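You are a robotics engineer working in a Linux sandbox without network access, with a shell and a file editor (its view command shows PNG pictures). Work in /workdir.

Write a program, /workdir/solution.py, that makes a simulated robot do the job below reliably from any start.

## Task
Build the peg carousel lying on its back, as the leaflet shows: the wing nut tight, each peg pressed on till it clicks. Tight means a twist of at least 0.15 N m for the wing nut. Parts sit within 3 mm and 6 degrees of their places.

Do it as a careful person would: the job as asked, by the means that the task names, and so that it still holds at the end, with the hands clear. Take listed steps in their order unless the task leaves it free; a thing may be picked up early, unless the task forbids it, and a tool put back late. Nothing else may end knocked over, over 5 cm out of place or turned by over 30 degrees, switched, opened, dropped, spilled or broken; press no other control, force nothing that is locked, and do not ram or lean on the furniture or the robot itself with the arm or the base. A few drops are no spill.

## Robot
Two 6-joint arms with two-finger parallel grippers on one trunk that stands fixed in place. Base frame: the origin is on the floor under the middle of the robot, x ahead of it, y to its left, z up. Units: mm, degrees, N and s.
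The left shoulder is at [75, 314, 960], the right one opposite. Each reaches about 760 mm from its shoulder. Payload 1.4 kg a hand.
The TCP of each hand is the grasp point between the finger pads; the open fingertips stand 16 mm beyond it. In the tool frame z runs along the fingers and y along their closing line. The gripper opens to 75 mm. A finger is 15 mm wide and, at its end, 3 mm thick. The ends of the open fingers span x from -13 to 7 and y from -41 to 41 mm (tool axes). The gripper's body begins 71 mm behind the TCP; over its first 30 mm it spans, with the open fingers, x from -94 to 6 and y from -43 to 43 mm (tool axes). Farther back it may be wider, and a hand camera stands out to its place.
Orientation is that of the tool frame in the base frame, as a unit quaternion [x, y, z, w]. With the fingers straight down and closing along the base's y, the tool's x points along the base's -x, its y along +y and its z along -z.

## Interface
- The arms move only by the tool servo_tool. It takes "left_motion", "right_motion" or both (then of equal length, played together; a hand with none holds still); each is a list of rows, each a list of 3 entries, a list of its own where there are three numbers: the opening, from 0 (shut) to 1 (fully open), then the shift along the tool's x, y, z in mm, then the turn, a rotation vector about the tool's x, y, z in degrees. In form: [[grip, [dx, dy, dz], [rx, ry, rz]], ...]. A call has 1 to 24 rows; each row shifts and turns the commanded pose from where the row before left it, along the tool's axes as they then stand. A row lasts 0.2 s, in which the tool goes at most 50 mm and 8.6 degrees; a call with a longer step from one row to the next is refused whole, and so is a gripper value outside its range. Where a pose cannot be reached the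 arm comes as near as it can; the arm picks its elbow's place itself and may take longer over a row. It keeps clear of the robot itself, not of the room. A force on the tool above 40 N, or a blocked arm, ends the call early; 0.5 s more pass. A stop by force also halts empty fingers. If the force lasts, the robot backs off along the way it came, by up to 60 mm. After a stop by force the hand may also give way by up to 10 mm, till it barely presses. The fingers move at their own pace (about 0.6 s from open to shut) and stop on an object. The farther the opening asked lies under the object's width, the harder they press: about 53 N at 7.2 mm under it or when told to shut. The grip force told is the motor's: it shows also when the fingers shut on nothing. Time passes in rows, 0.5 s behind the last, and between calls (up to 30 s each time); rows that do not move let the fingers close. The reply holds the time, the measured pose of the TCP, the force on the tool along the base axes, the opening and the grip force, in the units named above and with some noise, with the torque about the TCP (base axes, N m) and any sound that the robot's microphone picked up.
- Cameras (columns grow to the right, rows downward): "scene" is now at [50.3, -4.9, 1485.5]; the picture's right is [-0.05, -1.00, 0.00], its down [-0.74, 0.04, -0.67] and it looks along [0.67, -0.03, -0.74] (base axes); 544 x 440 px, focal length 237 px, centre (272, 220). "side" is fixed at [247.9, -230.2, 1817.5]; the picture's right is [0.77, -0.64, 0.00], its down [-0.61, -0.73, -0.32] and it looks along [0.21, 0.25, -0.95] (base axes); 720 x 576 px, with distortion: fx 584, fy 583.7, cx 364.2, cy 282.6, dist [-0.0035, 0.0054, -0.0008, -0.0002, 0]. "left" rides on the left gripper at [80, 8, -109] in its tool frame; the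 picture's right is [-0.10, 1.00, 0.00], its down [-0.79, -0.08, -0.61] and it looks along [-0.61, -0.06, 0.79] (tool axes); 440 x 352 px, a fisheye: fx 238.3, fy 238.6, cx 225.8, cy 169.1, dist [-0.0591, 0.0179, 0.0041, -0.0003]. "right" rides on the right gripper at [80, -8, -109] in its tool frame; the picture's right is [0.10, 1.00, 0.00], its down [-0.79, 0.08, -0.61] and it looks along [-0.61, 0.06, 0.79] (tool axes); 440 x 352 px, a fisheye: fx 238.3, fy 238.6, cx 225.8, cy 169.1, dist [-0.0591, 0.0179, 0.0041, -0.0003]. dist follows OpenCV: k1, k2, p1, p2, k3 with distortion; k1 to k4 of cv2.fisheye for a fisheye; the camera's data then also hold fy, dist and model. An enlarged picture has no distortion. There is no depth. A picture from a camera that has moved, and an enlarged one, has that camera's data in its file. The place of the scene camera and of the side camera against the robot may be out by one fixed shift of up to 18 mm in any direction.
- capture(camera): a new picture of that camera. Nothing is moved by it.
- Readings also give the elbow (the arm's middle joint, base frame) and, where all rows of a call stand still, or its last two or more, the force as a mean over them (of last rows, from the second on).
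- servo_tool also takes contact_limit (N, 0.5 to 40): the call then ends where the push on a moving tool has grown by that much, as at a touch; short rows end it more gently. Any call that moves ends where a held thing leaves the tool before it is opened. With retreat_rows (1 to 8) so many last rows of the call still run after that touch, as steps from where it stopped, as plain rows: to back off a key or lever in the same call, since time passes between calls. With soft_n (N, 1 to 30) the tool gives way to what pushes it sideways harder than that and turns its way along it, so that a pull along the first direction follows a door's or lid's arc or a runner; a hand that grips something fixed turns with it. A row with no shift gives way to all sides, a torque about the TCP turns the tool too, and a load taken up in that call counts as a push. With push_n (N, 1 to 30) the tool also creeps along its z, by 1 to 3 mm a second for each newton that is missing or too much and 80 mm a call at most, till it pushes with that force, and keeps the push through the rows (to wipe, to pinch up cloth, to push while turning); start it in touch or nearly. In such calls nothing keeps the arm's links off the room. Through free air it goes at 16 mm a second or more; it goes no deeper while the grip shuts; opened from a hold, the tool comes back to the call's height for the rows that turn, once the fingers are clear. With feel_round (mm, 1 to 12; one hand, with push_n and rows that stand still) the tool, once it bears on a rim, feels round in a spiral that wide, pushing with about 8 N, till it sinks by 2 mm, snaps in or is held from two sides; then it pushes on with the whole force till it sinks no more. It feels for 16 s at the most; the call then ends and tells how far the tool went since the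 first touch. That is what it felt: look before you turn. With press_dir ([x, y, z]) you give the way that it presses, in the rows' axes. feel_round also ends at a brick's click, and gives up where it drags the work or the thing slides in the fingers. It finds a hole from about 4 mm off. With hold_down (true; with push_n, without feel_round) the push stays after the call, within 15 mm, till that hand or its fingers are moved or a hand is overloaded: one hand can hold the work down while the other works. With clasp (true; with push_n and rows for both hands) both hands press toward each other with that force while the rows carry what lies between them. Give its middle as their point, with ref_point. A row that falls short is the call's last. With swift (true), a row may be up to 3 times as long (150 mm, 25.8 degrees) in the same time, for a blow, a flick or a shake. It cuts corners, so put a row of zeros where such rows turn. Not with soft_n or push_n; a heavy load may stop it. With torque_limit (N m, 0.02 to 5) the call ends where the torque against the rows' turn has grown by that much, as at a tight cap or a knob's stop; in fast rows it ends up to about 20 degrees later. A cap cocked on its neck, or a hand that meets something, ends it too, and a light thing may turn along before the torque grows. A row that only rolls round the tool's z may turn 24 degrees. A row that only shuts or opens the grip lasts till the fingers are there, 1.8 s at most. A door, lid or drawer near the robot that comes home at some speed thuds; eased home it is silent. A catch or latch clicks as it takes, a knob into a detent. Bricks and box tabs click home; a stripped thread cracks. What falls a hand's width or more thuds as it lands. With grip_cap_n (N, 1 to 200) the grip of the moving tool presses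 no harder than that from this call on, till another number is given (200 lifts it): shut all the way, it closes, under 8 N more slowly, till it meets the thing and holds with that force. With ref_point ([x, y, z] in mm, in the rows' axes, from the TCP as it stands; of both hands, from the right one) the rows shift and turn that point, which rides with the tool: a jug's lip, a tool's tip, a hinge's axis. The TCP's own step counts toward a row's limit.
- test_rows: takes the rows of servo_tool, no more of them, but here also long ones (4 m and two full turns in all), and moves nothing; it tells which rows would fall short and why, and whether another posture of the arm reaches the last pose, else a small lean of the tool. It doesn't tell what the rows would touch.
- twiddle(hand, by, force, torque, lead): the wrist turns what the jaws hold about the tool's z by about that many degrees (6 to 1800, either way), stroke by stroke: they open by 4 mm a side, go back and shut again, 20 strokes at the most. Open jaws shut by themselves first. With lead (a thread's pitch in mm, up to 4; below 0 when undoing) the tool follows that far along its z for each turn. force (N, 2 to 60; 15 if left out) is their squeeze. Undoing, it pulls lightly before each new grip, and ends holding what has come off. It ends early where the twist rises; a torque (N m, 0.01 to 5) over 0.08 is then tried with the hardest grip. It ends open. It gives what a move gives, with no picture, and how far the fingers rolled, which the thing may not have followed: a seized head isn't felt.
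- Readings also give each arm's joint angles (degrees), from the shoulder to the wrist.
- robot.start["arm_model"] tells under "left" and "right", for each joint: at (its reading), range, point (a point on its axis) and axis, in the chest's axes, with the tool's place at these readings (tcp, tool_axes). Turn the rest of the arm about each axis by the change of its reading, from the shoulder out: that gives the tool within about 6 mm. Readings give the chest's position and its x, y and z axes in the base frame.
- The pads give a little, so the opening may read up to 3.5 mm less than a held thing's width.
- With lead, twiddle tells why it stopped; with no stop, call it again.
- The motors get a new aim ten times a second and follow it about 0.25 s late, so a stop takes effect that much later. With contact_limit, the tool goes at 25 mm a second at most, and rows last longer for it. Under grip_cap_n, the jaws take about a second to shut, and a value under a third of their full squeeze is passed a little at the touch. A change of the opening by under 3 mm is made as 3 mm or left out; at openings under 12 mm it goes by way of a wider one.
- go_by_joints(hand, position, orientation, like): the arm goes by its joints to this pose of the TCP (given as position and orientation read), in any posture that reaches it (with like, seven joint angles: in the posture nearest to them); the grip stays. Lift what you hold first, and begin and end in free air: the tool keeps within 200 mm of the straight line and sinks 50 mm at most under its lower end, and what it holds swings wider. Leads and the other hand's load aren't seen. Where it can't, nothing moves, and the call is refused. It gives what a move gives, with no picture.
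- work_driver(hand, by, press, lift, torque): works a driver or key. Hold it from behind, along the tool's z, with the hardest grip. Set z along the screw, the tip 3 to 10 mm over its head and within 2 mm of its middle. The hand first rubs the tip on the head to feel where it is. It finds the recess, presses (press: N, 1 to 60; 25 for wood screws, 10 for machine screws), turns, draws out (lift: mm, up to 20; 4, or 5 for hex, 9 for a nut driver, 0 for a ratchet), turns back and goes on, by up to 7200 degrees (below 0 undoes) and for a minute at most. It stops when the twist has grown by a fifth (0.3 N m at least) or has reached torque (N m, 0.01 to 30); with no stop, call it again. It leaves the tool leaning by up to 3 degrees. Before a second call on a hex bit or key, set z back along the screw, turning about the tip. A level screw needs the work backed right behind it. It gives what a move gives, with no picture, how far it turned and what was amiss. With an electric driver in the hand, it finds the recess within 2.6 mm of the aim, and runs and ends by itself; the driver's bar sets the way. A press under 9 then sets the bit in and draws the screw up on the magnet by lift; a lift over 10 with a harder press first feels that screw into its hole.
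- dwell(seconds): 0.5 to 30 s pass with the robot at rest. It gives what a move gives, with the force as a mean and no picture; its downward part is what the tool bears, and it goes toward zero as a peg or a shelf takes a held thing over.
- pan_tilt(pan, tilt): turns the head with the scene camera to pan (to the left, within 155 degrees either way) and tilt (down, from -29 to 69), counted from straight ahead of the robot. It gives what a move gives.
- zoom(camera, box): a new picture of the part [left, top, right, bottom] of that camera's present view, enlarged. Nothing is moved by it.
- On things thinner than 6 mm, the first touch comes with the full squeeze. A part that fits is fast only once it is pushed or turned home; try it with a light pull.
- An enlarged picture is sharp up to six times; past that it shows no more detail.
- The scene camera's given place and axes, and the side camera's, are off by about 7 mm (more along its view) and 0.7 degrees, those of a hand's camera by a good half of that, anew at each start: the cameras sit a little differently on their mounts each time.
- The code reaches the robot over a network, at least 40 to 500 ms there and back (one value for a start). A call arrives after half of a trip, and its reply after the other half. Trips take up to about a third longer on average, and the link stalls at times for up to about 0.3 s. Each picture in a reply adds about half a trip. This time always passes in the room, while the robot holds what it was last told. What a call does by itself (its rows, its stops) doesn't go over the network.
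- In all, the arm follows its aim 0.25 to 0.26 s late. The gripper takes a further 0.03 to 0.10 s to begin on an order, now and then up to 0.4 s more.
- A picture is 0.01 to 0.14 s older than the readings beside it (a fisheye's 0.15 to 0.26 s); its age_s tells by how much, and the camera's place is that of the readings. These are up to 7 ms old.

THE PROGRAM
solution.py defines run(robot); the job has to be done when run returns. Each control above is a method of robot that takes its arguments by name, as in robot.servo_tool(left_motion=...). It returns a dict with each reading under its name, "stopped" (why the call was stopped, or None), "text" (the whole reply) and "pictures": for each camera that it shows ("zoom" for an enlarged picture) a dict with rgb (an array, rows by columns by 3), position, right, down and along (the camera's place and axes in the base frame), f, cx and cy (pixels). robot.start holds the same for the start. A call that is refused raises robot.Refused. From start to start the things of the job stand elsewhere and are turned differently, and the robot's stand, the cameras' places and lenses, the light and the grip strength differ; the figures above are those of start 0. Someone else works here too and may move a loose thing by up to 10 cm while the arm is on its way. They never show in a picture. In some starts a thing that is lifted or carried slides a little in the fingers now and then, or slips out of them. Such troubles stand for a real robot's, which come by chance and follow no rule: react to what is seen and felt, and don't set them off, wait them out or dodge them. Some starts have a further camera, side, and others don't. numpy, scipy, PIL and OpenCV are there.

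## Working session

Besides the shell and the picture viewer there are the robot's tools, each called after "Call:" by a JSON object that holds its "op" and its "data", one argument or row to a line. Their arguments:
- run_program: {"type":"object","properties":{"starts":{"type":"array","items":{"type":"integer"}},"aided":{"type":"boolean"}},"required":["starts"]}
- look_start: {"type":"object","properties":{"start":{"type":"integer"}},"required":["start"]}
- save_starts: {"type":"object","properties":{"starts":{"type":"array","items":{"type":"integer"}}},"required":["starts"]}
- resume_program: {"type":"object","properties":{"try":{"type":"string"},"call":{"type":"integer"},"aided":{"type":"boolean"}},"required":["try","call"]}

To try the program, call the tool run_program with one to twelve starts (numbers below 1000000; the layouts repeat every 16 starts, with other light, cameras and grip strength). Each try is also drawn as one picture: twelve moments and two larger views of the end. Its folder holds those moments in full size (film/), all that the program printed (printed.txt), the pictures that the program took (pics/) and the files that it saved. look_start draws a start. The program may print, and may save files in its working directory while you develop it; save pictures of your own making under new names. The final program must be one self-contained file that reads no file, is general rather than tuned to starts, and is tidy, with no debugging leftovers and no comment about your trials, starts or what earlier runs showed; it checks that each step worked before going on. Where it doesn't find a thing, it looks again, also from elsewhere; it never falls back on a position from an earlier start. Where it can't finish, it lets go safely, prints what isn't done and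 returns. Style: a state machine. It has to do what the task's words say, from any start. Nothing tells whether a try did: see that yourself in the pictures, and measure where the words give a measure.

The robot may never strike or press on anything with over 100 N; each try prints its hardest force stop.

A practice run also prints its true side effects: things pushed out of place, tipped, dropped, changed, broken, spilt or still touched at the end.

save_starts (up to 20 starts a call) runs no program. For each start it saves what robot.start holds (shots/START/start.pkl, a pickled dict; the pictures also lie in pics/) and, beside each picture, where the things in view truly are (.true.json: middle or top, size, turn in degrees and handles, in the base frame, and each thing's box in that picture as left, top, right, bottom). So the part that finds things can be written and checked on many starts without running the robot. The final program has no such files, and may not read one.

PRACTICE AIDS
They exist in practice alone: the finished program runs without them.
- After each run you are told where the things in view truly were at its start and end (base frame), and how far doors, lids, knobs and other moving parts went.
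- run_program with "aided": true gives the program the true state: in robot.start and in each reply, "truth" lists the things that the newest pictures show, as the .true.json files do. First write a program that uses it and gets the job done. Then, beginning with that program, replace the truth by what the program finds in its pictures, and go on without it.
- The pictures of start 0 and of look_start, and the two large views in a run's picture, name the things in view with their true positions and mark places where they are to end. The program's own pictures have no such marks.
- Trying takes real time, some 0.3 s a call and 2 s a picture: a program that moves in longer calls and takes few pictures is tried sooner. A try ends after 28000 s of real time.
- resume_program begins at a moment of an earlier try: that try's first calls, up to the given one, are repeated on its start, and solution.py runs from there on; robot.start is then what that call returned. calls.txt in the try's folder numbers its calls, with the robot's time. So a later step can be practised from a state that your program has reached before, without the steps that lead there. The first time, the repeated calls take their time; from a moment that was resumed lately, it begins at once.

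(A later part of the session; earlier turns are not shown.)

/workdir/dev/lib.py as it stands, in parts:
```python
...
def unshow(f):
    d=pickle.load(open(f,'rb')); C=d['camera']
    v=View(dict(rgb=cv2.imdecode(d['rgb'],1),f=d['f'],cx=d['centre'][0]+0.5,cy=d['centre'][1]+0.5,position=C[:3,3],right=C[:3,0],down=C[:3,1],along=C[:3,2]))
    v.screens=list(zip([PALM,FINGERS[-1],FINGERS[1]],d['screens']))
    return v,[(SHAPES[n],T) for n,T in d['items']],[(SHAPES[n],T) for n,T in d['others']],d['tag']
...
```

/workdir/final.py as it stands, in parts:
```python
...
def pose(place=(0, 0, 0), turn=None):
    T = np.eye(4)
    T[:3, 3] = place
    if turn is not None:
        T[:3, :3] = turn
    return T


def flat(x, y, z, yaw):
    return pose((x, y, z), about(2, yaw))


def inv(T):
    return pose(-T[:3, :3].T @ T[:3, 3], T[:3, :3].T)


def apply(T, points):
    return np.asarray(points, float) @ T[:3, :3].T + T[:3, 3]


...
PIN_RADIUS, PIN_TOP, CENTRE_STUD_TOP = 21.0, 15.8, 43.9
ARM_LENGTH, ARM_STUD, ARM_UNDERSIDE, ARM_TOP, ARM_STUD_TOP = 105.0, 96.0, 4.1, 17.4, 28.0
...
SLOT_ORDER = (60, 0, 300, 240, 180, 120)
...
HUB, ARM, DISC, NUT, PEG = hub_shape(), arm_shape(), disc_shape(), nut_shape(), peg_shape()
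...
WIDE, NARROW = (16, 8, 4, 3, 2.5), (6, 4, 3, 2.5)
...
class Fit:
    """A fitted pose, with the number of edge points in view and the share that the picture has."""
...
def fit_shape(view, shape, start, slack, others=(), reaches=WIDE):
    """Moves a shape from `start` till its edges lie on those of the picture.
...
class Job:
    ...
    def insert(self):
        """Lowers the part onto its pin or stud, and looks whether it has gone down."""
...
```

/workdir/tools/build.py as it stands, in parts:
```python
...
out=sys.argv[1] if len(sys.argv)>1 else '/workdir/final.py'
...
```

```bash
cd /workdir && cp -r src src_bak046 && cat src/f_hand.py; sed -n 305,345p src/j_job.py
```

```text
# ---------------------------------------------------------------------------------------------
# One arm with its gripper and camera. Its joints are soft, stick within a band round their
# aim, and read a few degrees off; `band` and `chain` hold what has been learned about that.
# ---------------------------------------------------------------------------------------------
FULL_OPENING = 75.0
FRICTION_BAND = np.array([0.3, 1.3, 0.8, 0.6, 0.7, 0.6])
STIFFNESS = np.radians([80.0, 80.0, 80.0, 10.0, 10.0, 10.0])
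MOST_LAG = np.array([6.0, 22.0, 22.0, 30.0, 14.0, 9.0])
SHOULDER = np.eye(6)[1]
PARKED = np.array([55.0, 0.0, 100.0, 80.0, 0.0, 0.0])
ZERO_DOUBT = np.array([0.4, 1.2, 1.2, 3.0, 2.0, 1.2])
ZERO_DRIFT = np.array([0.0, 0.08, 0.08, 0.15, 0.15, 0.05])
LEVEL_NOISE = np.array([0.7, 0.4, 0.4])


class Trouble(Exception):
    """A step did not go as it should."""


class Hand:
    def __init__(self, robot, side):
        self.robot, self.side = robot, side
        self.chain = self.nominal = Chain(robot.start["arm_model"][side]["point"][0])
        self.lens = robot.start["pictures"][side]
        self.doubt = np.diag(ZERO_DOUBT ** 2)
        self.band = np.array([FRICTION_BAND, FRICTION_BAND])
        self.clicked = False
        self.note(robot.start)
        self.aim = self.read
        self.levelled_at = self.joints
        self.opening = FULL_OPENING
        self.mount = inv(self.read) @ View(self.lens).camera
        self.mount_known = self.parked = False

    def note(self, reply):
        self.reply = reply  # dbg
        self.clicked |= any(sound in (reply.get("heard") or "") for sound in ("snap", "click"))
        self.read = pose(reply[self.side + "_position"],
                         Rotation.from_quat(reply[self.side + "_orientation"]).as_matrix())
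        self.joints = self.nominal.inverse(self.read)
        self.width = reply[self.side + "_width"]
        self.force = np.array(reply.get(self.side + "_mean force", reply[self.side + "_force"]))  # dbg
        self.twist = reply[self.side + "_torque"][2]
        self.angles = reply[self.side + "_joint angles"]
        return reply

    @property
    def tool(self):
        """The best estimate of where the tool truly is."""
        return self.chain.forward(self.joints)

    def send(self, targets):
        """Plays joint targets, one row each."""
        aims = [self.aim]
        for target in targets:
            last, aim = aims[-1], self.nominal.forward(limited(target))
            count = int(row_share(last, aim) / 0.95) + 1
            aims += [blend(last, aim, share) for share in np.arange(1, count + 1) / count]
        self.parked = False
        for first in range(0, len(aims) - 1, 24):
            way = aims[first:first + 25]
            steps = [inv(a) @ b for a, b in zip(way, way[1:])]
            rows = [[self.opening / FULL_OPENING, s[:3, 3].tolist(), rotvec(s).tolist()] for s in steps]
            reply = self.note(self.robot.servo_tool(**{self.side + "_motion": rows}))
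            self.aim = way[-1]
            log_call(self)  # dbg
            if reply["stopped"]:
                self.aim = self.read
                raise Trouble(reply["stopped"])
            if np.any(np.abs(self.nominal.inverse(self.aim) - self.joints) > MOST_LAG):
                self.aim = self.read
                self.reset_aim()
                raise Trouble("the arm does not follow its aim")

    def move(self, commands, pace=0.7, load=None):
        """Follows joint commands in short rows, aiming ahead of them by the friction and any load."""
        steps = [self.joints]
        for command in commands:
            for count in itertools.count(1):
                between = np.linspace(steps[-1], command, count + 1)
                way = [self.chain.forward(q) for q in between]
                if all(row_share(a, b) < pace for a, b in zip(way, way[1:])):
                    break
            steps += list(between[1:])
        lead, targets = np.zeros(6), []
        for last, step in zip(steps, steps[1:]):
            lead = np.clip(lead + 4 * (step - last), -FRICTION_BAND, FRICTION_BAND)
            targets.append(step + lead + (self.give(step, *load) if load else 0))
        self.send(targets + [targets[-1], targets[-1] - lead])

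    def nudge(self, step):
        """Turns joints by small angles with a pulse that just overcomes their friction."""
        start, which = self.joints, (np.int32(step > 0), np.arange(6))
        pulse = start + step + np.sign(step) * self.band[which]
        self.send([pulse, pulse, start + step])
        short = np.sign(step) * (start + step - self.joints)
        self.band[which] = np.clip(self.band[which] + 0.5 * short, 0.3 * FRICTION_BAND, 2.2 * FRICTION_BAND)

    def steer(self, goal, tolerance, point=(0, 0, 0)):
        """Brings a point of the tool close to its goal, the last bit with the wrist alone.

        What is left is an error in the direction in which the shoulder moves the point."""
        for _ in range(14):
            error = self.chain.inverse(goal) - self.joints
            levers = self.chain.levers(self.joints, point)[:3]
            miss = apply(goal, point) - apply(self.tool, point)
            step = error * (np.abs(error) > (np.inf,) * 5 + (0.4 + tolerance / 2,))
            lower, step[3], step[4] = np.linalg.solve(levers[:, [1, 3, 4]], miss - levers @ step)
            lean = np.hypot((error - step)[1:4].sum() - lower, (error - step)[4])
            trace("  steer", miss, lower, lean, step[3:])  # dbg
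            if lean > 0.8 + tolerance / 2 or abs(lower) > 0.22 + tolerance / 20:
                step = error * (np.abs(error) > (0.15, 0.15, 0.2, 0.3, 0.3, 0.4))
            elif np.linalg.norm(levers @ step) > tolerance or step[5]:
                step[3:5] *= np.linalg.norm(levers * step, axis=0)[3:5] > tolerance / 2
            else:
                break
            self.nudge(step)

    def relax(self):
        """Aims at where the joints are, so that the tool neither presses nor pulls."""
        self.send([self.joints])

    def give(self, joints, point, force):
        """How far the joints must be aimed past their places for a point of the tool to exert this force."""
        return force @ self.chain.levers(joints, point)[:3] / np.radians(1000) / STIFFNESS

    def pressing(self, T, point, force):
        """The pose to aim at for a point of the tool to press down with this force."""
        joints = self.chain.inverse(T)
        return self.chain.forward(joints + self.give(joints, point, -force * UP))

    def grip(self, opening):
        self.opening = min(opening, FULL_OPENING)
        self.send([self.nominal.inverse(self.aim)] * 2)

    def line(self, *goals):
        """Joint commands for straight moves through these poses."""
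        commands = []
        for start, goal in zip((self.tool,) + goals, goals):
            count = int(row_share(start, goal) / 0.6) + 1
            commands += [self.chain.inverse(blend(start, goal, share)) for share in np.arange(1, count + 1) / count]
        return commands

    def raised(self, T, height):
        return self.chain.within_reach(shifted(T, UP * max(0.0, height - T[2, 3])))

    def rise(self, height):
        """Joint commands that go straight up, the fingers leaning only as late as the reach demands."""
        start = self.tool
        return self.line(*(self.raised(start, z) for z in np.linspace(start[2, 3], max(height, start[2, 3]), 4)))

    def route(self, goal, height):
        """Joint commands that go up to a height, across by the joints, and down to the goal."""
        commands = self.rise(height)
        down = [self.chain.inverse(self.raised(goal, z)) for z in np.linspace(max(height, goal[2, 3]), goal[2, 3], 4)]
        for q in np.linspace(commands[-1], down[0], int(np.abs(down[0] - commands[-1]).max() / 15) + 2)[1:]:
            commands.append(self.chain.inverse(self.raised(self.chain.forward(q), height)))
        return commands + down[1:]

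    def reset_aim(self):
        """Makes the commanded pose known again, which drifts over many rows. For free air only."""
        place = self.read
        self.note(self.robot.go_by_joints(hand=self.side, position=place[:3, 3].tolist(),
                                          orientation=Rotation.from_matrix(place[:3, :3]).as_quat().tolist(),
                                          like=list(self.angles)))
        self.aim = place
        trace("reset", self.joints - self.nominal.inverse(place), self.reply["clock"])  # dbg

    def park(self, height):
        """Moves the hand out of the head's view, open unless it holds something."""
        if not self.parked:
            self.opening = FULL_OPENING * bool(self.opening)
            self.move(self.route(self.chain.forward(PARKED * (np.sign(self.chain.base[1]), 1, 1, 1, 1, 1)), height))
            self.parked = True

    def look(self, points):
        """An enlarged picture that holds these points."""
        camera = self.tool @ self.mount
        reply = self.robot.zoom(camera=self.side, box=zoom_box(self.lens, apply(inv(camera), points)))
        view = View(reply["pictures"]["zoom"], camera)
        view.screens = [(PALM, self.tool)] + [(finger, self.tool @ pose((0, side * self.width / 2, 0)))
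                                              for side, finger in FINGERS.items()]
        return view

    def find_fingers(self):
        """Corrects the camera's place on the hand by where its picture shows the open fingers."""
        view = self.look(apply(self.tool, [(6, y, z) for y in (-55, 55) for z in (30, -45)]))
        view.screens = []
        fit = fit_shape(view, OPEN_FINGERS, self.tool, (4, 4, 4, 0.3, 0.3, 0.3), reaches=(30, 20, 12, 8, 5, 3))
        if fit.good(0.6):
            self.mount, self.mount_known = inv(fit.T) @ view.camera, fit.share > 0.8
        trace("mount", self.mount[:3, 3], fit.share)  # dbg

    def level_by(self, fit, z):
        """Learns the joints' zero errors from a fitted part that is known to stand upright at height z."""
        seen = inv(self.tool) @ fit.T

        def misfit(zero):
            T = Chain(self.nominal.base, zero).forward(self.joints) @ seen
            return np.r_[T[2, 3] - z, np.degrees(T[:2, 2])]

        R = fit.T[:3, :3]
        pick = np.zeros((3, 6))
        pick[0, :3], pick[1, 3:], pick[2, 3:] = R[2], R[1], -R[0]
        noise = 3 * pick @ fit.spread @ pick.T + np.diag(LEVEL_NOISE ** 2)
        moved = min(np.abs(self.joints - self.levelled_at).max() / 40, 1.0)
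        self.doubt += np.diag(ZERO_DRIFT ** 2) * moved
        zero = self.chain.zero
        J = np.array([misfit(zero + step) - misfit(zero) for step in np.eye(6)]).T
        gain = self.doubt @ J.T @ np.linalg.inv(J @ self.doubt @ J.T + noise)
        self.chain = Chain(self.nominal.base, zero - gain @ misfit(zero))
        self.doubt = (np.eye(6) - gain @ J) @ self.doubt
        self.levelled_at = self.joints
        return self.tool @ seen


def row_share(a, b):
    """How much of the longest row of servo_tool the step from pose a to pose b takes."""
    step = inv(a) @ b
    turn = np.degrees(np.arccos(np.clip((np.trace(step[:3, :3]) - 1) / 2, -1, 1)))
    return max(np.linalg.norm(step[:3, 3]) / 50, turn / 8.6)


                                 + abs(hand.chain.inverse(T)[5]) / 50), self.height))
        hand.reset_aim()
        self.sight_hub(48)
        if self.located is not hand:
            table.head_errors.clear()
            table.correct((table.hub - before)[:3, 3])
        if table.nut.done and not self.part:
            self.sight_nut(NUTS.sways)
        self.located = hand
        return self.task if apart(before, table.hub) < 25 else self.plan

    def make_room(self):
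        """Pushes a tray a little aside, once, where the two leave the carousel too little room."""
        hand, self.shoved = self.hand, True
        start, way = choose_shove(hand, self.table)
        if start is None:
            return self.plan
        hand.opening = 0.0
        hand.move(hand.route(shifted(start, 30 * UP), self.height))
        hand.move(hand.line(shifted(start, 6 * UP)), pace=0.2)
        hand.steer(start, 2.0, (0, 0, FINGER_TIP))
        hand.move(hand.line(shifted(start, way)), pace=0.08)
        trace("shoved", (hand.tool - start)[:3, 3], hand.force)  # dbg
        hand.move(hand.line(shifted(hand.tool, 40 * UP - 0.15 * way)), pace=0.3)
        hand.grip(FULL_OPENING)
        return self.survey

    def shift_hub(self):
        """Puts the hub where there is room, turned so that the next seats can be reached."""
        table, hand = self.table, self.hand
        self.shifts += 1
        if self.shifts > MOST_SHIFTS:
            raise Trouble("the hub will not stay within reach")
        kind, site = table.handle()[0], self.site()[0]
        grasp, turn = choose_shift(self.hands[self.step.kind.side], [hand], table, site)[1:]
        target = flat(*site, yaw_of(table.hub) + turn)
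        trace("shift", hand.side, table.hub[:2, 3], yaw_of(table.hub), "to", target[:2, 3], yaw_of(target), "grasp", rotvec(grasp @ pose(turn=tool_turn(0).T)))  # dbg
        hand.opening = kind.opening
        hand.move(hand.route(backed_off(table.hub @ table.handle()[1] @ grasp, 32), self.height))
        hand.reset_aim()
        self.sight_hub(18)
```

```bash
cd /workdir && cat src/d_view.py; grep -n "class Loaded" -A32 src/b_shapes.py; cat tools/ed.py; cat dev/t_stroke.py | head -30
```

```text
# ---------------------------------------------------------------------------------------------
# Pictures, and fitting shapes to their edges
# ---------------------------------------------------------------------------------------------
WIDE, NARROW = (16, 8, 4, 3, 2.5), (6, 4, 3, 2.5)


class View:
    """A picture without distortion, with the pose of its camera."""

    def __init__(self, picture, camera=None):
        self.rgb = np.ascontiguousarray(picture["rgb"][..., :3], np.float32)
        self.f = picture["f"]
        self.centre = np.array([picture["cx"], picture["cy"]]) - 0.5
        axes = np.array([picture["right"], picture["down"], picture["along"]]).T
        given = pose(picture["position"], Rotation.from_matrix(axes).as_matrix())
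        self.camera = given if camera is None else camera
        self.size = np.array(self.rgb.shape[1::-1])
        self.screens = []

    def project(self, points):
        local = apply(inv(self.camera), points)
        return self.f * local[..., :2] / np.maximum(local[..., 2:], 1e-3) + self.centre

    def rays(self, pixels):
        pixels = np.asarray(pixels, float)
        local = np.concatenate([(pixels - self.centre) / self.f, np.ones(pixels.shape[:-1] + (1,))], -1)
        return unit(local) @ self.camera[:3, :3].T

    def contains(self, pixels, margin=0):
        return np.all((pixels >= margin) & (pixels <= self.size - 1 - margin), axis=-1)

    def sample(self, pixels, image=None):
        pixels = np.asarray(pixels, np.float32)
        return cv2.remap(self.rgb if image is None else image, pixels[..., 0], pixels[..., 1],
                         cv2.INTER_LINEAR, borderMode=cv2.BORDER_REPLICATE)


def zoom_box(lens, local, least=40):
    """The square part of a camera's whole picture that holds these points (in the camera's axes)."""
    sideways = np.linalg.norm(local[:, :2], axis=1) + 1e-9
    angle = np.minimum(np.arctan2(sideways, local[:, 2]), 1.2)
    if lens.get("model") == "fisheye":
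        bent = angle * np.polyval(np.r_[lens["dist"][::-1], 1], angle ** 2)
    else:
        bent = np.tan(angle)
    pixels = lens["f"] * local[:, :2] * (bent / sideways)[:, None] + (lens["cx"], lens["cy"])
    size = np.array(lens["rgb"].shape[1::-1])
    low, high = np.clip(pixels.min(0), 0, size), np.clip(pixels.max(0), 0, size)
    half = np.minimum(max((high - low).max(), least) / 2, size / 2)
    middle = np.clip((low + high) / 2, half, size - half)
    return [float(v) for v in np.r_[middle - half, middle + half]]


class Edges:
    """The visible edge points of a posed shape, with the contrast to be expected across each."""

    def __init__(self, view, shape, T, others=(), coarse=False, most=700):
        outline_only = coarse and shape.colour in CHROMA
        eye = apply(inv(T), view.camera[:3, 3])
        point, along, n1, n2 = shape.edges.transpose(1, 0, 2)
        front1, front2 = ((unit(eye - point) * n).sum(1) > 0 for n in (n1, n2))
        sharp = (n1 * n2).sum(1) < 0.9
        keep = (front1 != front2) | (front1 & sharp & (not outline_only))
        keep &= view.contains(view.project(apply(T, point)), 4)
        index = np.flatnonzero(keep)
        index = index[np.linspace(0, len(index) - 1, min(len(index), 2 * most)).astype(int)]
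        point, along, is_rim = point[index], along[index], shape.is_rim[index]
        world = apply(T, point)
        pixel = view.project(world)
        tangent = view.project(apply(T, point + 0.1 * along)) - pixel
        across = unit(tangent)[:, ::-1] * (1, -1)
        distance = np.linalg.norm(world - view.camera[:3, 3], axis=1)
        things = [(shape, T)] + list(others) + view.screens
        steps = np.array([0, -1, 1, -3, 3])[:, None, None]
        hits = cast_all(things, view.camera[:3, 3], view.rays((pixel + steps * across).reshape(-1, 2)))
        depth, normal, colour = (a.reshape((5, len(index)) + a.shape[1:]) for a in hits)
        seen = (depth[0] > distance - 0.4) & np.all(depth[3:] > distance - 6, axis=0)
        seen &= ~np.any(colour == HIDDEN, axis=0)
        seen &= np.linalg.norm(tangent, axis=1) > 0.025 * view.f / distance
        own = colour[1:3] == shape.colour
        outline = own[0] != own[1]
        crease = own[0] & own[1] & ((normal[1] * normal[2]).sum(1) < 0.9)
        light = normal[1:3, :, 2]
        self.weights = np.zeros((len(index), 3))
        self.signed = np.ones(len(index), bool)
        inward = np.where(own[1], 1.0, -1.0)
        if shape.colour in CHROMA:
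            self.weights[outline] = np.outer(inward, CHROMA[shape.colour])[outline]
        elif shape.colour == BLACK:
            self.weights[outline] = -inward[outline, None] / 3
            crease[:] = False
        else:
            self.weights[outline] = inward[outline, None] / 3
            self.signed[outline] = np.where(own[1], light[1], light[0])[outline] > 0.6
        self.weights[crease] = np.where(light[1] > light[0], 1.0, -1.0)[crease, None] / 3
        self.signed[crease] = np.abs(light[1] - light[0])[crease] > 0.2
        to_top = view.project(apply(T, point - 0.1 * n2[index] * (1, 1, 0))) - pixel
        self.weights[is_rim] = np.sign((to_top * across).sum(1))[is_rim, None] / 3
        self.signed[is_rim] = True
        use = seen & (outline | ((crease | is_rim) & (not outline_only)))
        self.point, self.along = point[use], along[use]
        self.weights, self.signed = self.weights[use], self.signed[use]

    def locate(self, view, T):
        pixel = view.project(apply(T, self.point))
        tangent = unit(view.project(apply(T, self.point + 0.1 * self.along)) - pixel)
        return pixel, tangent, tangent[:, ::-1] * (1, -1)

    def search(self, view, T, reach):
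        """Where the picture has its best fitting edge across each point, and how strong it is."""
        pixel, tangent, across = self.locate(view, T)
        step = 0.5 if reach < 8 else 1.0
        offsets = np.arange(-reach - 3, reach + 3.01, step)
        line = pixel[:, None] + offsets[:, None] * across[:, None]
        rgb = sum(view.sample(line + k * tangent[:, None]) for k in (-1.3, 0, 1.3)) / 3
        slope = ndimage.gaussian_filter1d(np.einsum("nkc,nc->nk", rgb, self.weights),
                                          0.9 / step, axis=1, order=1) / step
        slope = np.where(self.signed[:, None], slope, np.abs(slope))
        contrast = slope / (ndimage.uniform_filter1d(rgb.mean(2), int(5 / step), axis=1) + 25)
        peak = (slope > np.roll(slope, 1, 1)) & (slope >= np.roll(slope, -1, 1)) & (np.abs(offsets) <= reach)
        merit = peak * np.sqrt(np.clip(contrast, 0, 0.1)) * np.exp(-(offsets / reach) ** 2)
        best = np.clip(merit.argmax(1), 1, len(offsets) - 2)
        rows = np.arange(len(best))
        before, at, after = (slope[rows, best + k] for k in (-1, 0, 1))
        fine = np.clip(0.5 * (before - after) / np.minimum(before - 2 * at + after, -1e-6), -1, 1)
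        strength = np.where(merit[rows, best] > 0, np.clip((contrast[rows, best] - 0.006) / 0.03, 0, 1), 0)
        return pixel + (offsets[best] + fine * step)[:, None] * across, across, strength


class Fit:
    """A fitted pose, with the number of edge points in view and the share that the picture has."""

    def __init__(self, T, count=0, share=0.0, spread=None):
        self.T, self.count, self.share = T, count, share
        self.spread = np.eye(6) * 1e4 if spread is None else spread

    def good(self, share=0.55, count=40):
        return self.share >= share and self.count >= count

    def merit(self):
        return self.share * self.count / (self.count + 20)

    def surplus(self):
        """How many more edge points were found than missed."""
        return self.count * (2 * self.share - 1)


def fit_shape(view, shape, start, slack, others=(), reaches=WIDE):
    """Moves a shape from `start` till its edges lie on those of the picture.

    `slack` is how far it may stray: mm along, then degrees about, its own axes. A seventh unknown,
    `bleed`, is by how many pixels light areas spread into dark ones."""
    T = start.copy()
    stiffness = np.diag(np.r_[1 / np.square(slack), 4.0])
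    for reach in reaches:
        edges = Edges(view, shape, T, others, reach > 6)
        if len(edges.point) < 12:
            return Fit(T)
        bright, bleed = edges.signed * np.sign(edges.weights.sum(1).round(3)), 0.0
        for _ in range(2):
            target, across, strength = edges.search(view, T, reach)
            for narrowing in (1.0, 0.7, 0.5, 0.5):
                local = apply(inv(view.camera) @ T, edges.point)
                pixel = view.f * local[:, :2] / local[:, 2:] + view.centre
                miss = ((target - pixel) * across).sum(1) - bleed * bright
                pull = np.c_[across, -(across * local[:, :2]).sum(1) / local[:, 2]] * view.f / local[:, 2:]
                pull = pull @ view.camera[:3, :3].T @ T[:3, :3]
                J = np.c_[pull, np.radians(np.cross(edges.point, pull)), bright]
                weight = strength * np.clip(1 - (miss / (reach * narrowing * 1.3)) ** 2, 0, 1) ** 2
                weight = weight / (0.35 * reach) ** 2 * min(1.0, 150 / len(miss))
                off = inv(start) @ T
                H = J.T @ (J * weight[:, None]) + stiffness
                move = np.linalg.solve(H, J.T @ (weight * miss) - stiffness @ np.r_[off[:3, 3], rotvec(off), bleed])
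                T, bleed = T @ pose(move[:3], rot(move[3:6])), bleed + move[6]
    found = (np.abs(miss) < 1.3) & (strength > 0.1)
    share = found.mean()
    eye = found[edges.point[:, 0] < ARM_EYE]
    if shape is ARM and len(eye) >= 15:  # An arm's long sides match wherever it lies along them; its eye does not.
        share = min(share, 1.3 * eye.mean())
    return Fit(T, len(found), share, np.linalg.inv(H)[:6, :6])


def search_shape(view, shape, guess, radius, turns=(0,), rises=(0,), others=(), keep=3):
    """The likeliest poses of a shape that is shifted sideways from `guess` and turned about the vertical."""
    middle = apply(guess, shape.middle)
    scale = view.f / np.linalg.norm(middle - view.camera[:3, 3])
    blur = max(1.5 * scale, 1.2)
    smooth = cv2.GaussianBlur(view.rgb, (0, 0), blur)
    tone = smooth @ np.float32(CHROMA.get(shape.colour, (1 / 3, 1 / 3, 1 / 3)))
    slope = np.dstack(np.gradient(tone)[::-1]) * blur / (smooth.mean(2, keepdims=True) + 25)
    slope = np.float32(slope / (np.linalg.norm(slope, axis=2, keepdims=True) + 0.03))
    slope[[0, -1]] = slope[:, [0, -1]] = 0
    steps = np.arange(-radius, radius + 0.1, 2.0)
    grid = np.array([(x, y, 0) for x in steps for y in steps if np.hypot(x, y) <= radius + 0.1])
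    found = []
    for turn, rise in itertools.product(turns, rises):
        T = pose(middle + rise * UP, rot(turn * UP)) @ pose(-middle) @ guess
        edges = Edges(view, shape, T, others, coarse=True, most=130)
        if len(edges.point) < 10:
            continue
        across = edges.locate(view, T)[2]
        sign = np.sign(edges.weights @ CHROMA.get(shape.colour, (1, 1, 1)))
        pixels = view.project(apply(T, edges.point) + grid[:, None])
        response = (view.sample(pixels, slope) * across).sum(2) * sign
        score = np.where(edges.signed, response, 0.7 * np.abs(response)).sum(1) / (len(sign) + 10)
        for _ in range(keep):
            best = score.argmax()
            found.append((score[best], shifted(T, grid[best])))
            score[np.linalg.norm(grid - grid[best], axis=1) < 8] = -1
    chosen = []
    for score, T in sorted(found, key=lambda item: -item[0]):
        if len(chosen) < keep and all(shape.distance(T, other) > 6 for other in chosen):
            chosen.append(T)
    return chosen


def find_shape(view, shape, guess, radius, others=(), turns=(0,), slack=(10, 10, 10, 4, 4, 8)):
    """The best fit of a shape that is thought to stand within a radius of `guess`."""
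    best = fit_shape(view, shape, guess, slack, others) if radius < 10 else Fit(guess)
    if best.good(0.7):
        return best
    starts = search_shape(view, shape, guess, max(radius, 4), turns, (-8, 0, 8) if radius > 20 else (0,), others)
    first, second = (WIDE, NARROW) if radius >= 10 else (NARROW, WIDE)
    for enough, reaches, turn in ((0.8, first, 0), (0.6, second, 0), (0.6, NARROW, -7), (0.6, NARROW, 7)):
        for start in starts if turn == 0 else [best.T @ flat(0, 0, 0, turn)]:
            if not best.good(enough):
                best = max(best, fit_shape(view, shape, start, slack, others, reaches), key=Fit.merit)
    return best


114:class Loaded(Shape):
115-    """A shape with other things riding on it, which hide parts of it."""
116-
117-    def __init__(self, shape, riders):
118-        vars(self).update(vars(shape), bare=shape, things=[(shape, pose())] + list(riders))
119-
120-    def cast(self, origin, rays):
121-        return cast_all(self.things, origin, rays)
122-
123-
def sub(f,a,b,n=1):
    s=open(f).read(); assert s.count(a)>=1,(f,a); open(f,'w').write(s.replace(a,b) if n==0 else s.replace(a,b,n))
def cut(f,a,b,new=''):
    s=open(f).read(); i=s.index(a); j=s.index(b,i) if b else len(s); open(f,'w').write(s[:i]+new+s[j:])
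import sys; sys.path.insert(0,'/workdir/dev')
from truth import *
st=pickle.load(open(f'shots/0/start.pkl','rb')); H=[FakeHand(st,'left'),FakeHand(st,'right')]
for xy in [(437,63),(389,0),(398,-84),(447,12),(447,-45),(440,0),(432,-84),(330,0),(361,63),(465,0),(480,0),(490,0)]:
    try:
        t=time.time(); h,g,e=choose_stroke(H,np.r_[xy,774]); print(xy,h.side,rotvec(g@pose(turn=tool_turn(90).T)),e,round(min(h.chain.margin(flat(*xy,774,e+a)@g) for a in range(0,191,10))),round(time.time()-t,2))
    except Trouble as x: print(xy,x)
```

```bash
cd /workdir && grep -n "def plan" -A36 src/j_job.py; grep -a -n -A14 "twists" runs/047_start133/log.txt | tail -22 | cut -c1-170; ls runs/047_start133/ck_05[5-9]* runs/047_start138/ck_05[3-6]*
```

```text
259:    def plan(self):
260-        """Chooses the next task and the hand for it."""
261-        table = self.table
262-        self.plans += 1
263-        if self.plans > MOST_PLANS:
264-            self.troubles = max(self.troubles, MOST_TROUBLES)
265-            raise Trouble("the job makes no headway")
266-        if table.nut.done and not table.tight:
267-            self.step, self.task = table.nut, self.reach_nut
268-            hand = choose_stroke(self.hands.values(), (table.hub @ table.nut.place)[:3, 3])[0]
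269-            if hand is None:
270-                worker = self.hands[NUTS.side]
271-                hand, self.task = choose_shift(worker, self.hands.values(), table, self.site()[0])[0], self.shift_hub
272-        elif table.pending():
273-            kind = table.pending()[0].kind
274-            hand, self.task = self.hands[kind.side], self.fetch
275-            options = table.pending(kind) if kind is PEGS else table.pending()[:1]
276-            held = self.held if self.part and self.part.kind is kind else None
277-            costs = [step_cost(hand, table, table.hub, step, held) for step in options]
278-            self.step = options[int(np.argmin(costs))]
279-            site, loss = self.site()
280-            trace("plan", kind.name, np.array(costs), table.hub[:2, 3], yaw_of(table.hub), "site", site[:2], loss, "edge", table.edge)  # dbg
281-            patience = self.shifts + bool(self.part)
282-            ill_placed = kind in (ARMS, DISCS) and loss > (60 if table.riders() else 12) + 20 * patience
283-            if not (self.shoved or table.riders()) and tray_gap(table.trays, site) < LEAST_ROOM:
284-                self.task = self.make_room
285-            elif (ill_placed and apart(pose(site), table.hub) > 10) or min(costs) > 6 + 4 * patience:
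286-                hand, self.task = choose_shift(hand, self.hands.values(), table, site)[0], self.shift_hub
287-            elif held is not None:
288-                self.task = self.carry
289-        else:
290-            return self.inspect
291-        if self.part and self.task != self.carry:
292-            hand, self.task = self.hand, self.put_back
293-        if hand is not self.hand:
294-            self.hand.park(905.0)
295-            self.hand = hand
534-[560] reset [-0.   0.1 -0.1  0.   0.   0.1] 1079.70
535-[561] sight 0.71 201 raw [-0.3 -0.6 -0.5] now [-0.3 -0.6] 0.25 zero [ 0.  -1.2  1.3  0.4 -0.2 -0.2]
536-[562]   steer [ 1.3  1.  -1. ] 0.13 0.19 [-0.5 -0.  -0. ]
537-[563]   steer [-1.2 -0.1 -1.4] 0.17 0.20 [ 0.1 -0.2  0. ]
538-[563] grasp error [ 0.5 -1.  -1.5] [ 0.4  0.1 -0. ]
539-[564] width 40.90
540-[564] homeward [ 4.  -0.5  0. ]
541:[568] twists [ 6.  6. 10. 23. 26. 33.] force [-0.1 -2.  21.7] z 768.55
542-[571] STATE survey
543-[571] SWING hub 444 -30 -159 |   2   3  -0  -2  -2   0 | nut -68 z768
544-[579] hub 1.57 0.89 306 [ 3.7 -2.1  2.3] [ 0.3 -0.6  1.2]
545-[580] seated [(1, 0.9), (1, 0.88), (1, 0.88), (1, 0.91), (1, 0.88), (1, 0.86), (1, 0.74), (1, 0.85), (0, 0.12), (0, 0.23), (0, 0.13), (0, 0.09), (0, 0.1), (0, 0.06)]
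546-[580] spot 2 [0.85, 0.9, 0.92, 0.93, 0.93, 0.94]
547-[580] spot 3 []
548-[580] spot 1 []
549-[580] spot 4 []
550-[580] STATE plan
551-[580] plan peg [ 0.   0.   0.  16.  21.   1.6] [441.8 -29.3] -158.79 site [462. -30.] 16.06 edge 324.00
552-[580] STATE locate
553-[583] reset [ 0. -0. -0.  0.  0.  0.] 1127.90
554-[585] sight 0.61 437 raw [ 1.4 -3.   0.8] now [ 2.1 -3.8] -0.65 zero [ 0.  -1.3  1.6  0.3 -0.  -0.2]
555-[586] sight 0.80 214 raw [ 0.8  0.2 -1.4] now [0.8 0.2] 46.74 zero [ 0.  -1.3  1.6  0.3 -0.  -0.2]
runs/047_start133/ck_0557.pkl
runs/047_start133/ck_0571.pkl
runs/047_start133/ck_0580.pkl
runs/047_start133/ck_0586.pkl
runs/047_start133/ck_0595.pkl
runs/047_start133/ck_0599.pkl
runs/047_start138/ck_0535.pkl
runs/047_start138/ck_0548.pkl
runs/047_start138/ck_0557.pkl
runs/047_start138/ck_0563.pkl
```

```bash
cd /workdir && cat > dev/t_swing.py <<'E'
import sys; sys.path.insert(0,'/workdir/dev')
from lib import *
def swings_of(v,hub,others):
    arms=[hub@flat(0,0,0,s)@pose((PIN_RADIUS,0,0)) for s in SLOT_ORDER]; out=[];sh=[]
    rest=[(HUB,hub)]+[o for o in others if o[0] is not ARM]
    for seat in arms:
        oth=rest+[(ARM,a) for a in arms if a is not seat]
        fit=max((fit_shape(v,ARM,seat@flat(0,0,0,y),(0.4,0.5,0.2,0.2,0.2,3),oth,NARROW) for y in (-2.5,0,2.5)),key=Fit.merit)
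        out.append(apply(inv(seat)@fit.T,(ARM_STUD,0,0))[1]); sh.append((round(fit.share,2),fit.count))
    return np.array(out),sh
for run,n0 in (('047_start133',571),('047_start138',548)):
    print(run)
    for f in sorted(_g.glob(f'/workdir/runs/{run}/dbg_*.pkl')) if 0 else sorted(__import__('glob').glob(f'/workdir/runs/{run}/dbg_*.pkl')):
        if int(f[-10:-6])<n0: continue
        v,items,others,tag=unshow(f)
        if items and items[0][0] is HUB and tag.split()[0] in('sight','seats'):
            o,sh=swings_of(v,items[0][1],others)
            print(f[-10:-4],tag,v.size,'%.2f px/mm'%(v.f/np.linalg.norm(v.camera[:3,3]-items[0][1][:3,3])),np.degrees(o/96),sh)
E
python dev/t_swing.py
```

```text
047_start133
0580_0 seats [544 440] 1.34 px/mm [ 1.8  2.2  0.5 -2.4 -2.  -0.8] [(0.97, 260), (0.96, 197), (0.96, 195), (0.98, 237), (0.99, 159), (0.96, 158)]
0585_0 sight 0.61 [440 440] 3.49 px/mm [ 2.3  2.9  0.1 -2.5 -1.7 -0.5] [(0.89, 93), (0.98, 53), (0.97, 61), (0.99, 86), (1.0, 29), (0.92, 65)]
0599_0 sight 0.62 [440 440] 3.56 px/mm [ 2.3  2.6  0.3 -2.6 -1.5 -0.5] [(0.93, 94), (0.72, 54), (0.94, 62), (0.97, 92), (1.0, 22), (0.95, 64)]
0641_0 sight 0.61 [440 440] 3.55 px/mm [ 2.2  2.6  0.1 -2.5 -1.3 -0.2] [(0.95, 95), (0.91, 55), (0.88, 60), (0.97, 90), (0.96, 25), (0.92, 64)]
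0685_0 sight 0.62 [440 440] 3.52 px/mm [ 2.1  2.4 -0.1 -2.7 -0.9 -0. ] [(0.94, 95), (0.88, 56), (0.93, 61), (0.98, 88), (1.0, 24), (0.9, 67)]
0727_0 sight 0.57 [440 440] 3.56 px/mm [ 2.2  2.6 -0.1 -2.6 -0.7  0. ] [(0.96, 96), (0.91, 55), (0.91, 58), (0.95, 86), (0.0, 0), (0.95, 63)]
0753_0 sight 0.60 [440 440] 3.55 px/mm [ 2.1  3.1 -0.1 -2.6 -1.   0.4] [(0.83, 92), (0.94, 65), (0.87, 52), (0.94, 86), (0.94, 66), (0.85, 20)]
0758_0 sight 0.63 [440 440] 2.91 px/mm [ 2.4  2.5 -0.2 -2.3 -4.2  0. ] [(0.88, 137), (0.96, 114), (0.96, 80), (0.87, 125), (0.43, 63), (0.78, 125)]
0779_0 sight 0.61 [440 440] 2.69 px/mm [ 2.4  2.4  0.1 -2.3 -0.7  0.1] [(0.96, 134), (1.0, 110), (0.94, 105), (0.84, 102), (0.92, 61), (0.98, 117)]
0786_0 sight 0.61 [440 440] 3.36 px/mm [ 1.9  2.1  0.7 -2.  -1.1 -0. ] [(0.83, 66), (1.0, 42), (0.96, 55), (0.92, 62), (0.83, 86), (0.99, 93)]
0803_0 sight 0.66 [440 440] 3.50 px/mm [ 1.6  2.1  0.9 -2.2 -1.1  0.2] [(0.89, 62), (1.0, 41), (1.0, 51), (0.97, 60), (0.94, 86), (0.98, 93)]
0839_0 sight 0.64 [440 440] 3.44 px/mm [ 1.3  2.   0.9 -2.1 -1.1  0. ] [(0.94, 63), (0.93, 42), (1.0, 52), (0.95, 60), (0.95, 86), (0.96, 94)]
0872_0 seats [544 440] 1.34 px/mm [ 1.9  2.3  0.2 -2.5 -1.4 -0.4] [(0.92, 225), (0.94, 209), (0.93, 125), (0.92, 212), (0.95, 218), (0.93, 160)]
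047_start138
0557_0 seats [544 440] 1.31 px/mm [ 1.8  2.3  1.7  0.1 -0.3 -0.2] [(0.99, 171), (0.98, 203), (0.95, 200), (1.0, 264), (0.99, 171), (0.96, 161)]
0562_0 sight 0.63 [440 440] 3.69 px/mm [ 2.2  2.4  1.7 -0.  -0.1  0.3] [(0.95, 57), (0.94, 62), (0.94, 86), (0.94, 69), (0.79, 24), (1.0, 78)]
0578_0 sight 0.63 [440 440] 3.70 px/mm [2.1 2.5 1.8 0.1 0.7 0.3] [(0.97, 61), (1.0, 54), (0.93, 83), (0.89, 71), (1.0, 23), (0.99, 78)]
0623_0 sight 0.63 [440 440] 3.75 px/mm [2.1 2.5 2.3 0.5 0.8 0.3] [(0.93, 58), (1.0, 52), (0.96, 82), (0.93, 68), (1.0, 21), (0.96, 76)]
0661_0 sight 0.62 [440 440] 3.77 px/mm [ 2.   2.5  2.3  0.4 -2.5  0.3] [(0.95, 57), (1.0, 52), (0.93, 82), (0.93, 67), (0.0, 0), (0.96, 76)]
0692_0 sight 0.67 [440 440] 2.74 px/mm [ 2.   2.4  2.2  1.  -0.1  0.3] [(0.99, 140), (0.99, 131), (0.94, 97), (0.99, 78), (0.71, 76), (0.94, 109)]
0703_0 sight 0.63 [440 440] 2.93 px/mm [3.1 2.7 2.1 1.5 0.4 0.6] [(0.98, 126), (0.97, 118), (0.94, 81), (0.94, 72), (0.84, 69), (0.94, 102)]
0719_0 sight 0.61 [440 440] 3.75 px/mm [1.9 2.3 2.2 1.1 0.1 0.5] [(1.0, 50), (0.96, 73), (0.93, 76), (0.91, 23), (0.96, 68), (0.94, 68)]
0770_0 sight 0.60 [440 440] 3.78 px/mm [ 1.7  2.2  2.1 -2.5  0.   0.3] [(1.0, 50), (0.94, 69), (0.93, 75), (0.0, 0), (0.96, 67), (0.94, 68)]
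0834_0 sight 0.60 [440 440] 3.74 px/mm [ 1.9  2.2  2.2 -2.5  0.1  0.2] [(1.0, 48), (0.94, 69), (0.97, 76), (0.0, 0), (0.96, 68), (0.9, 67)]
0865_0 seats [544 440] 1.31 px/mm [ 2.1  2.4  2.2  0.9 -0.3 -0.3] [(0.93, 165), (0.91, 164), (0.98, 236), (0.86, 154), (0.91, 138), (0.86, 239)]
```

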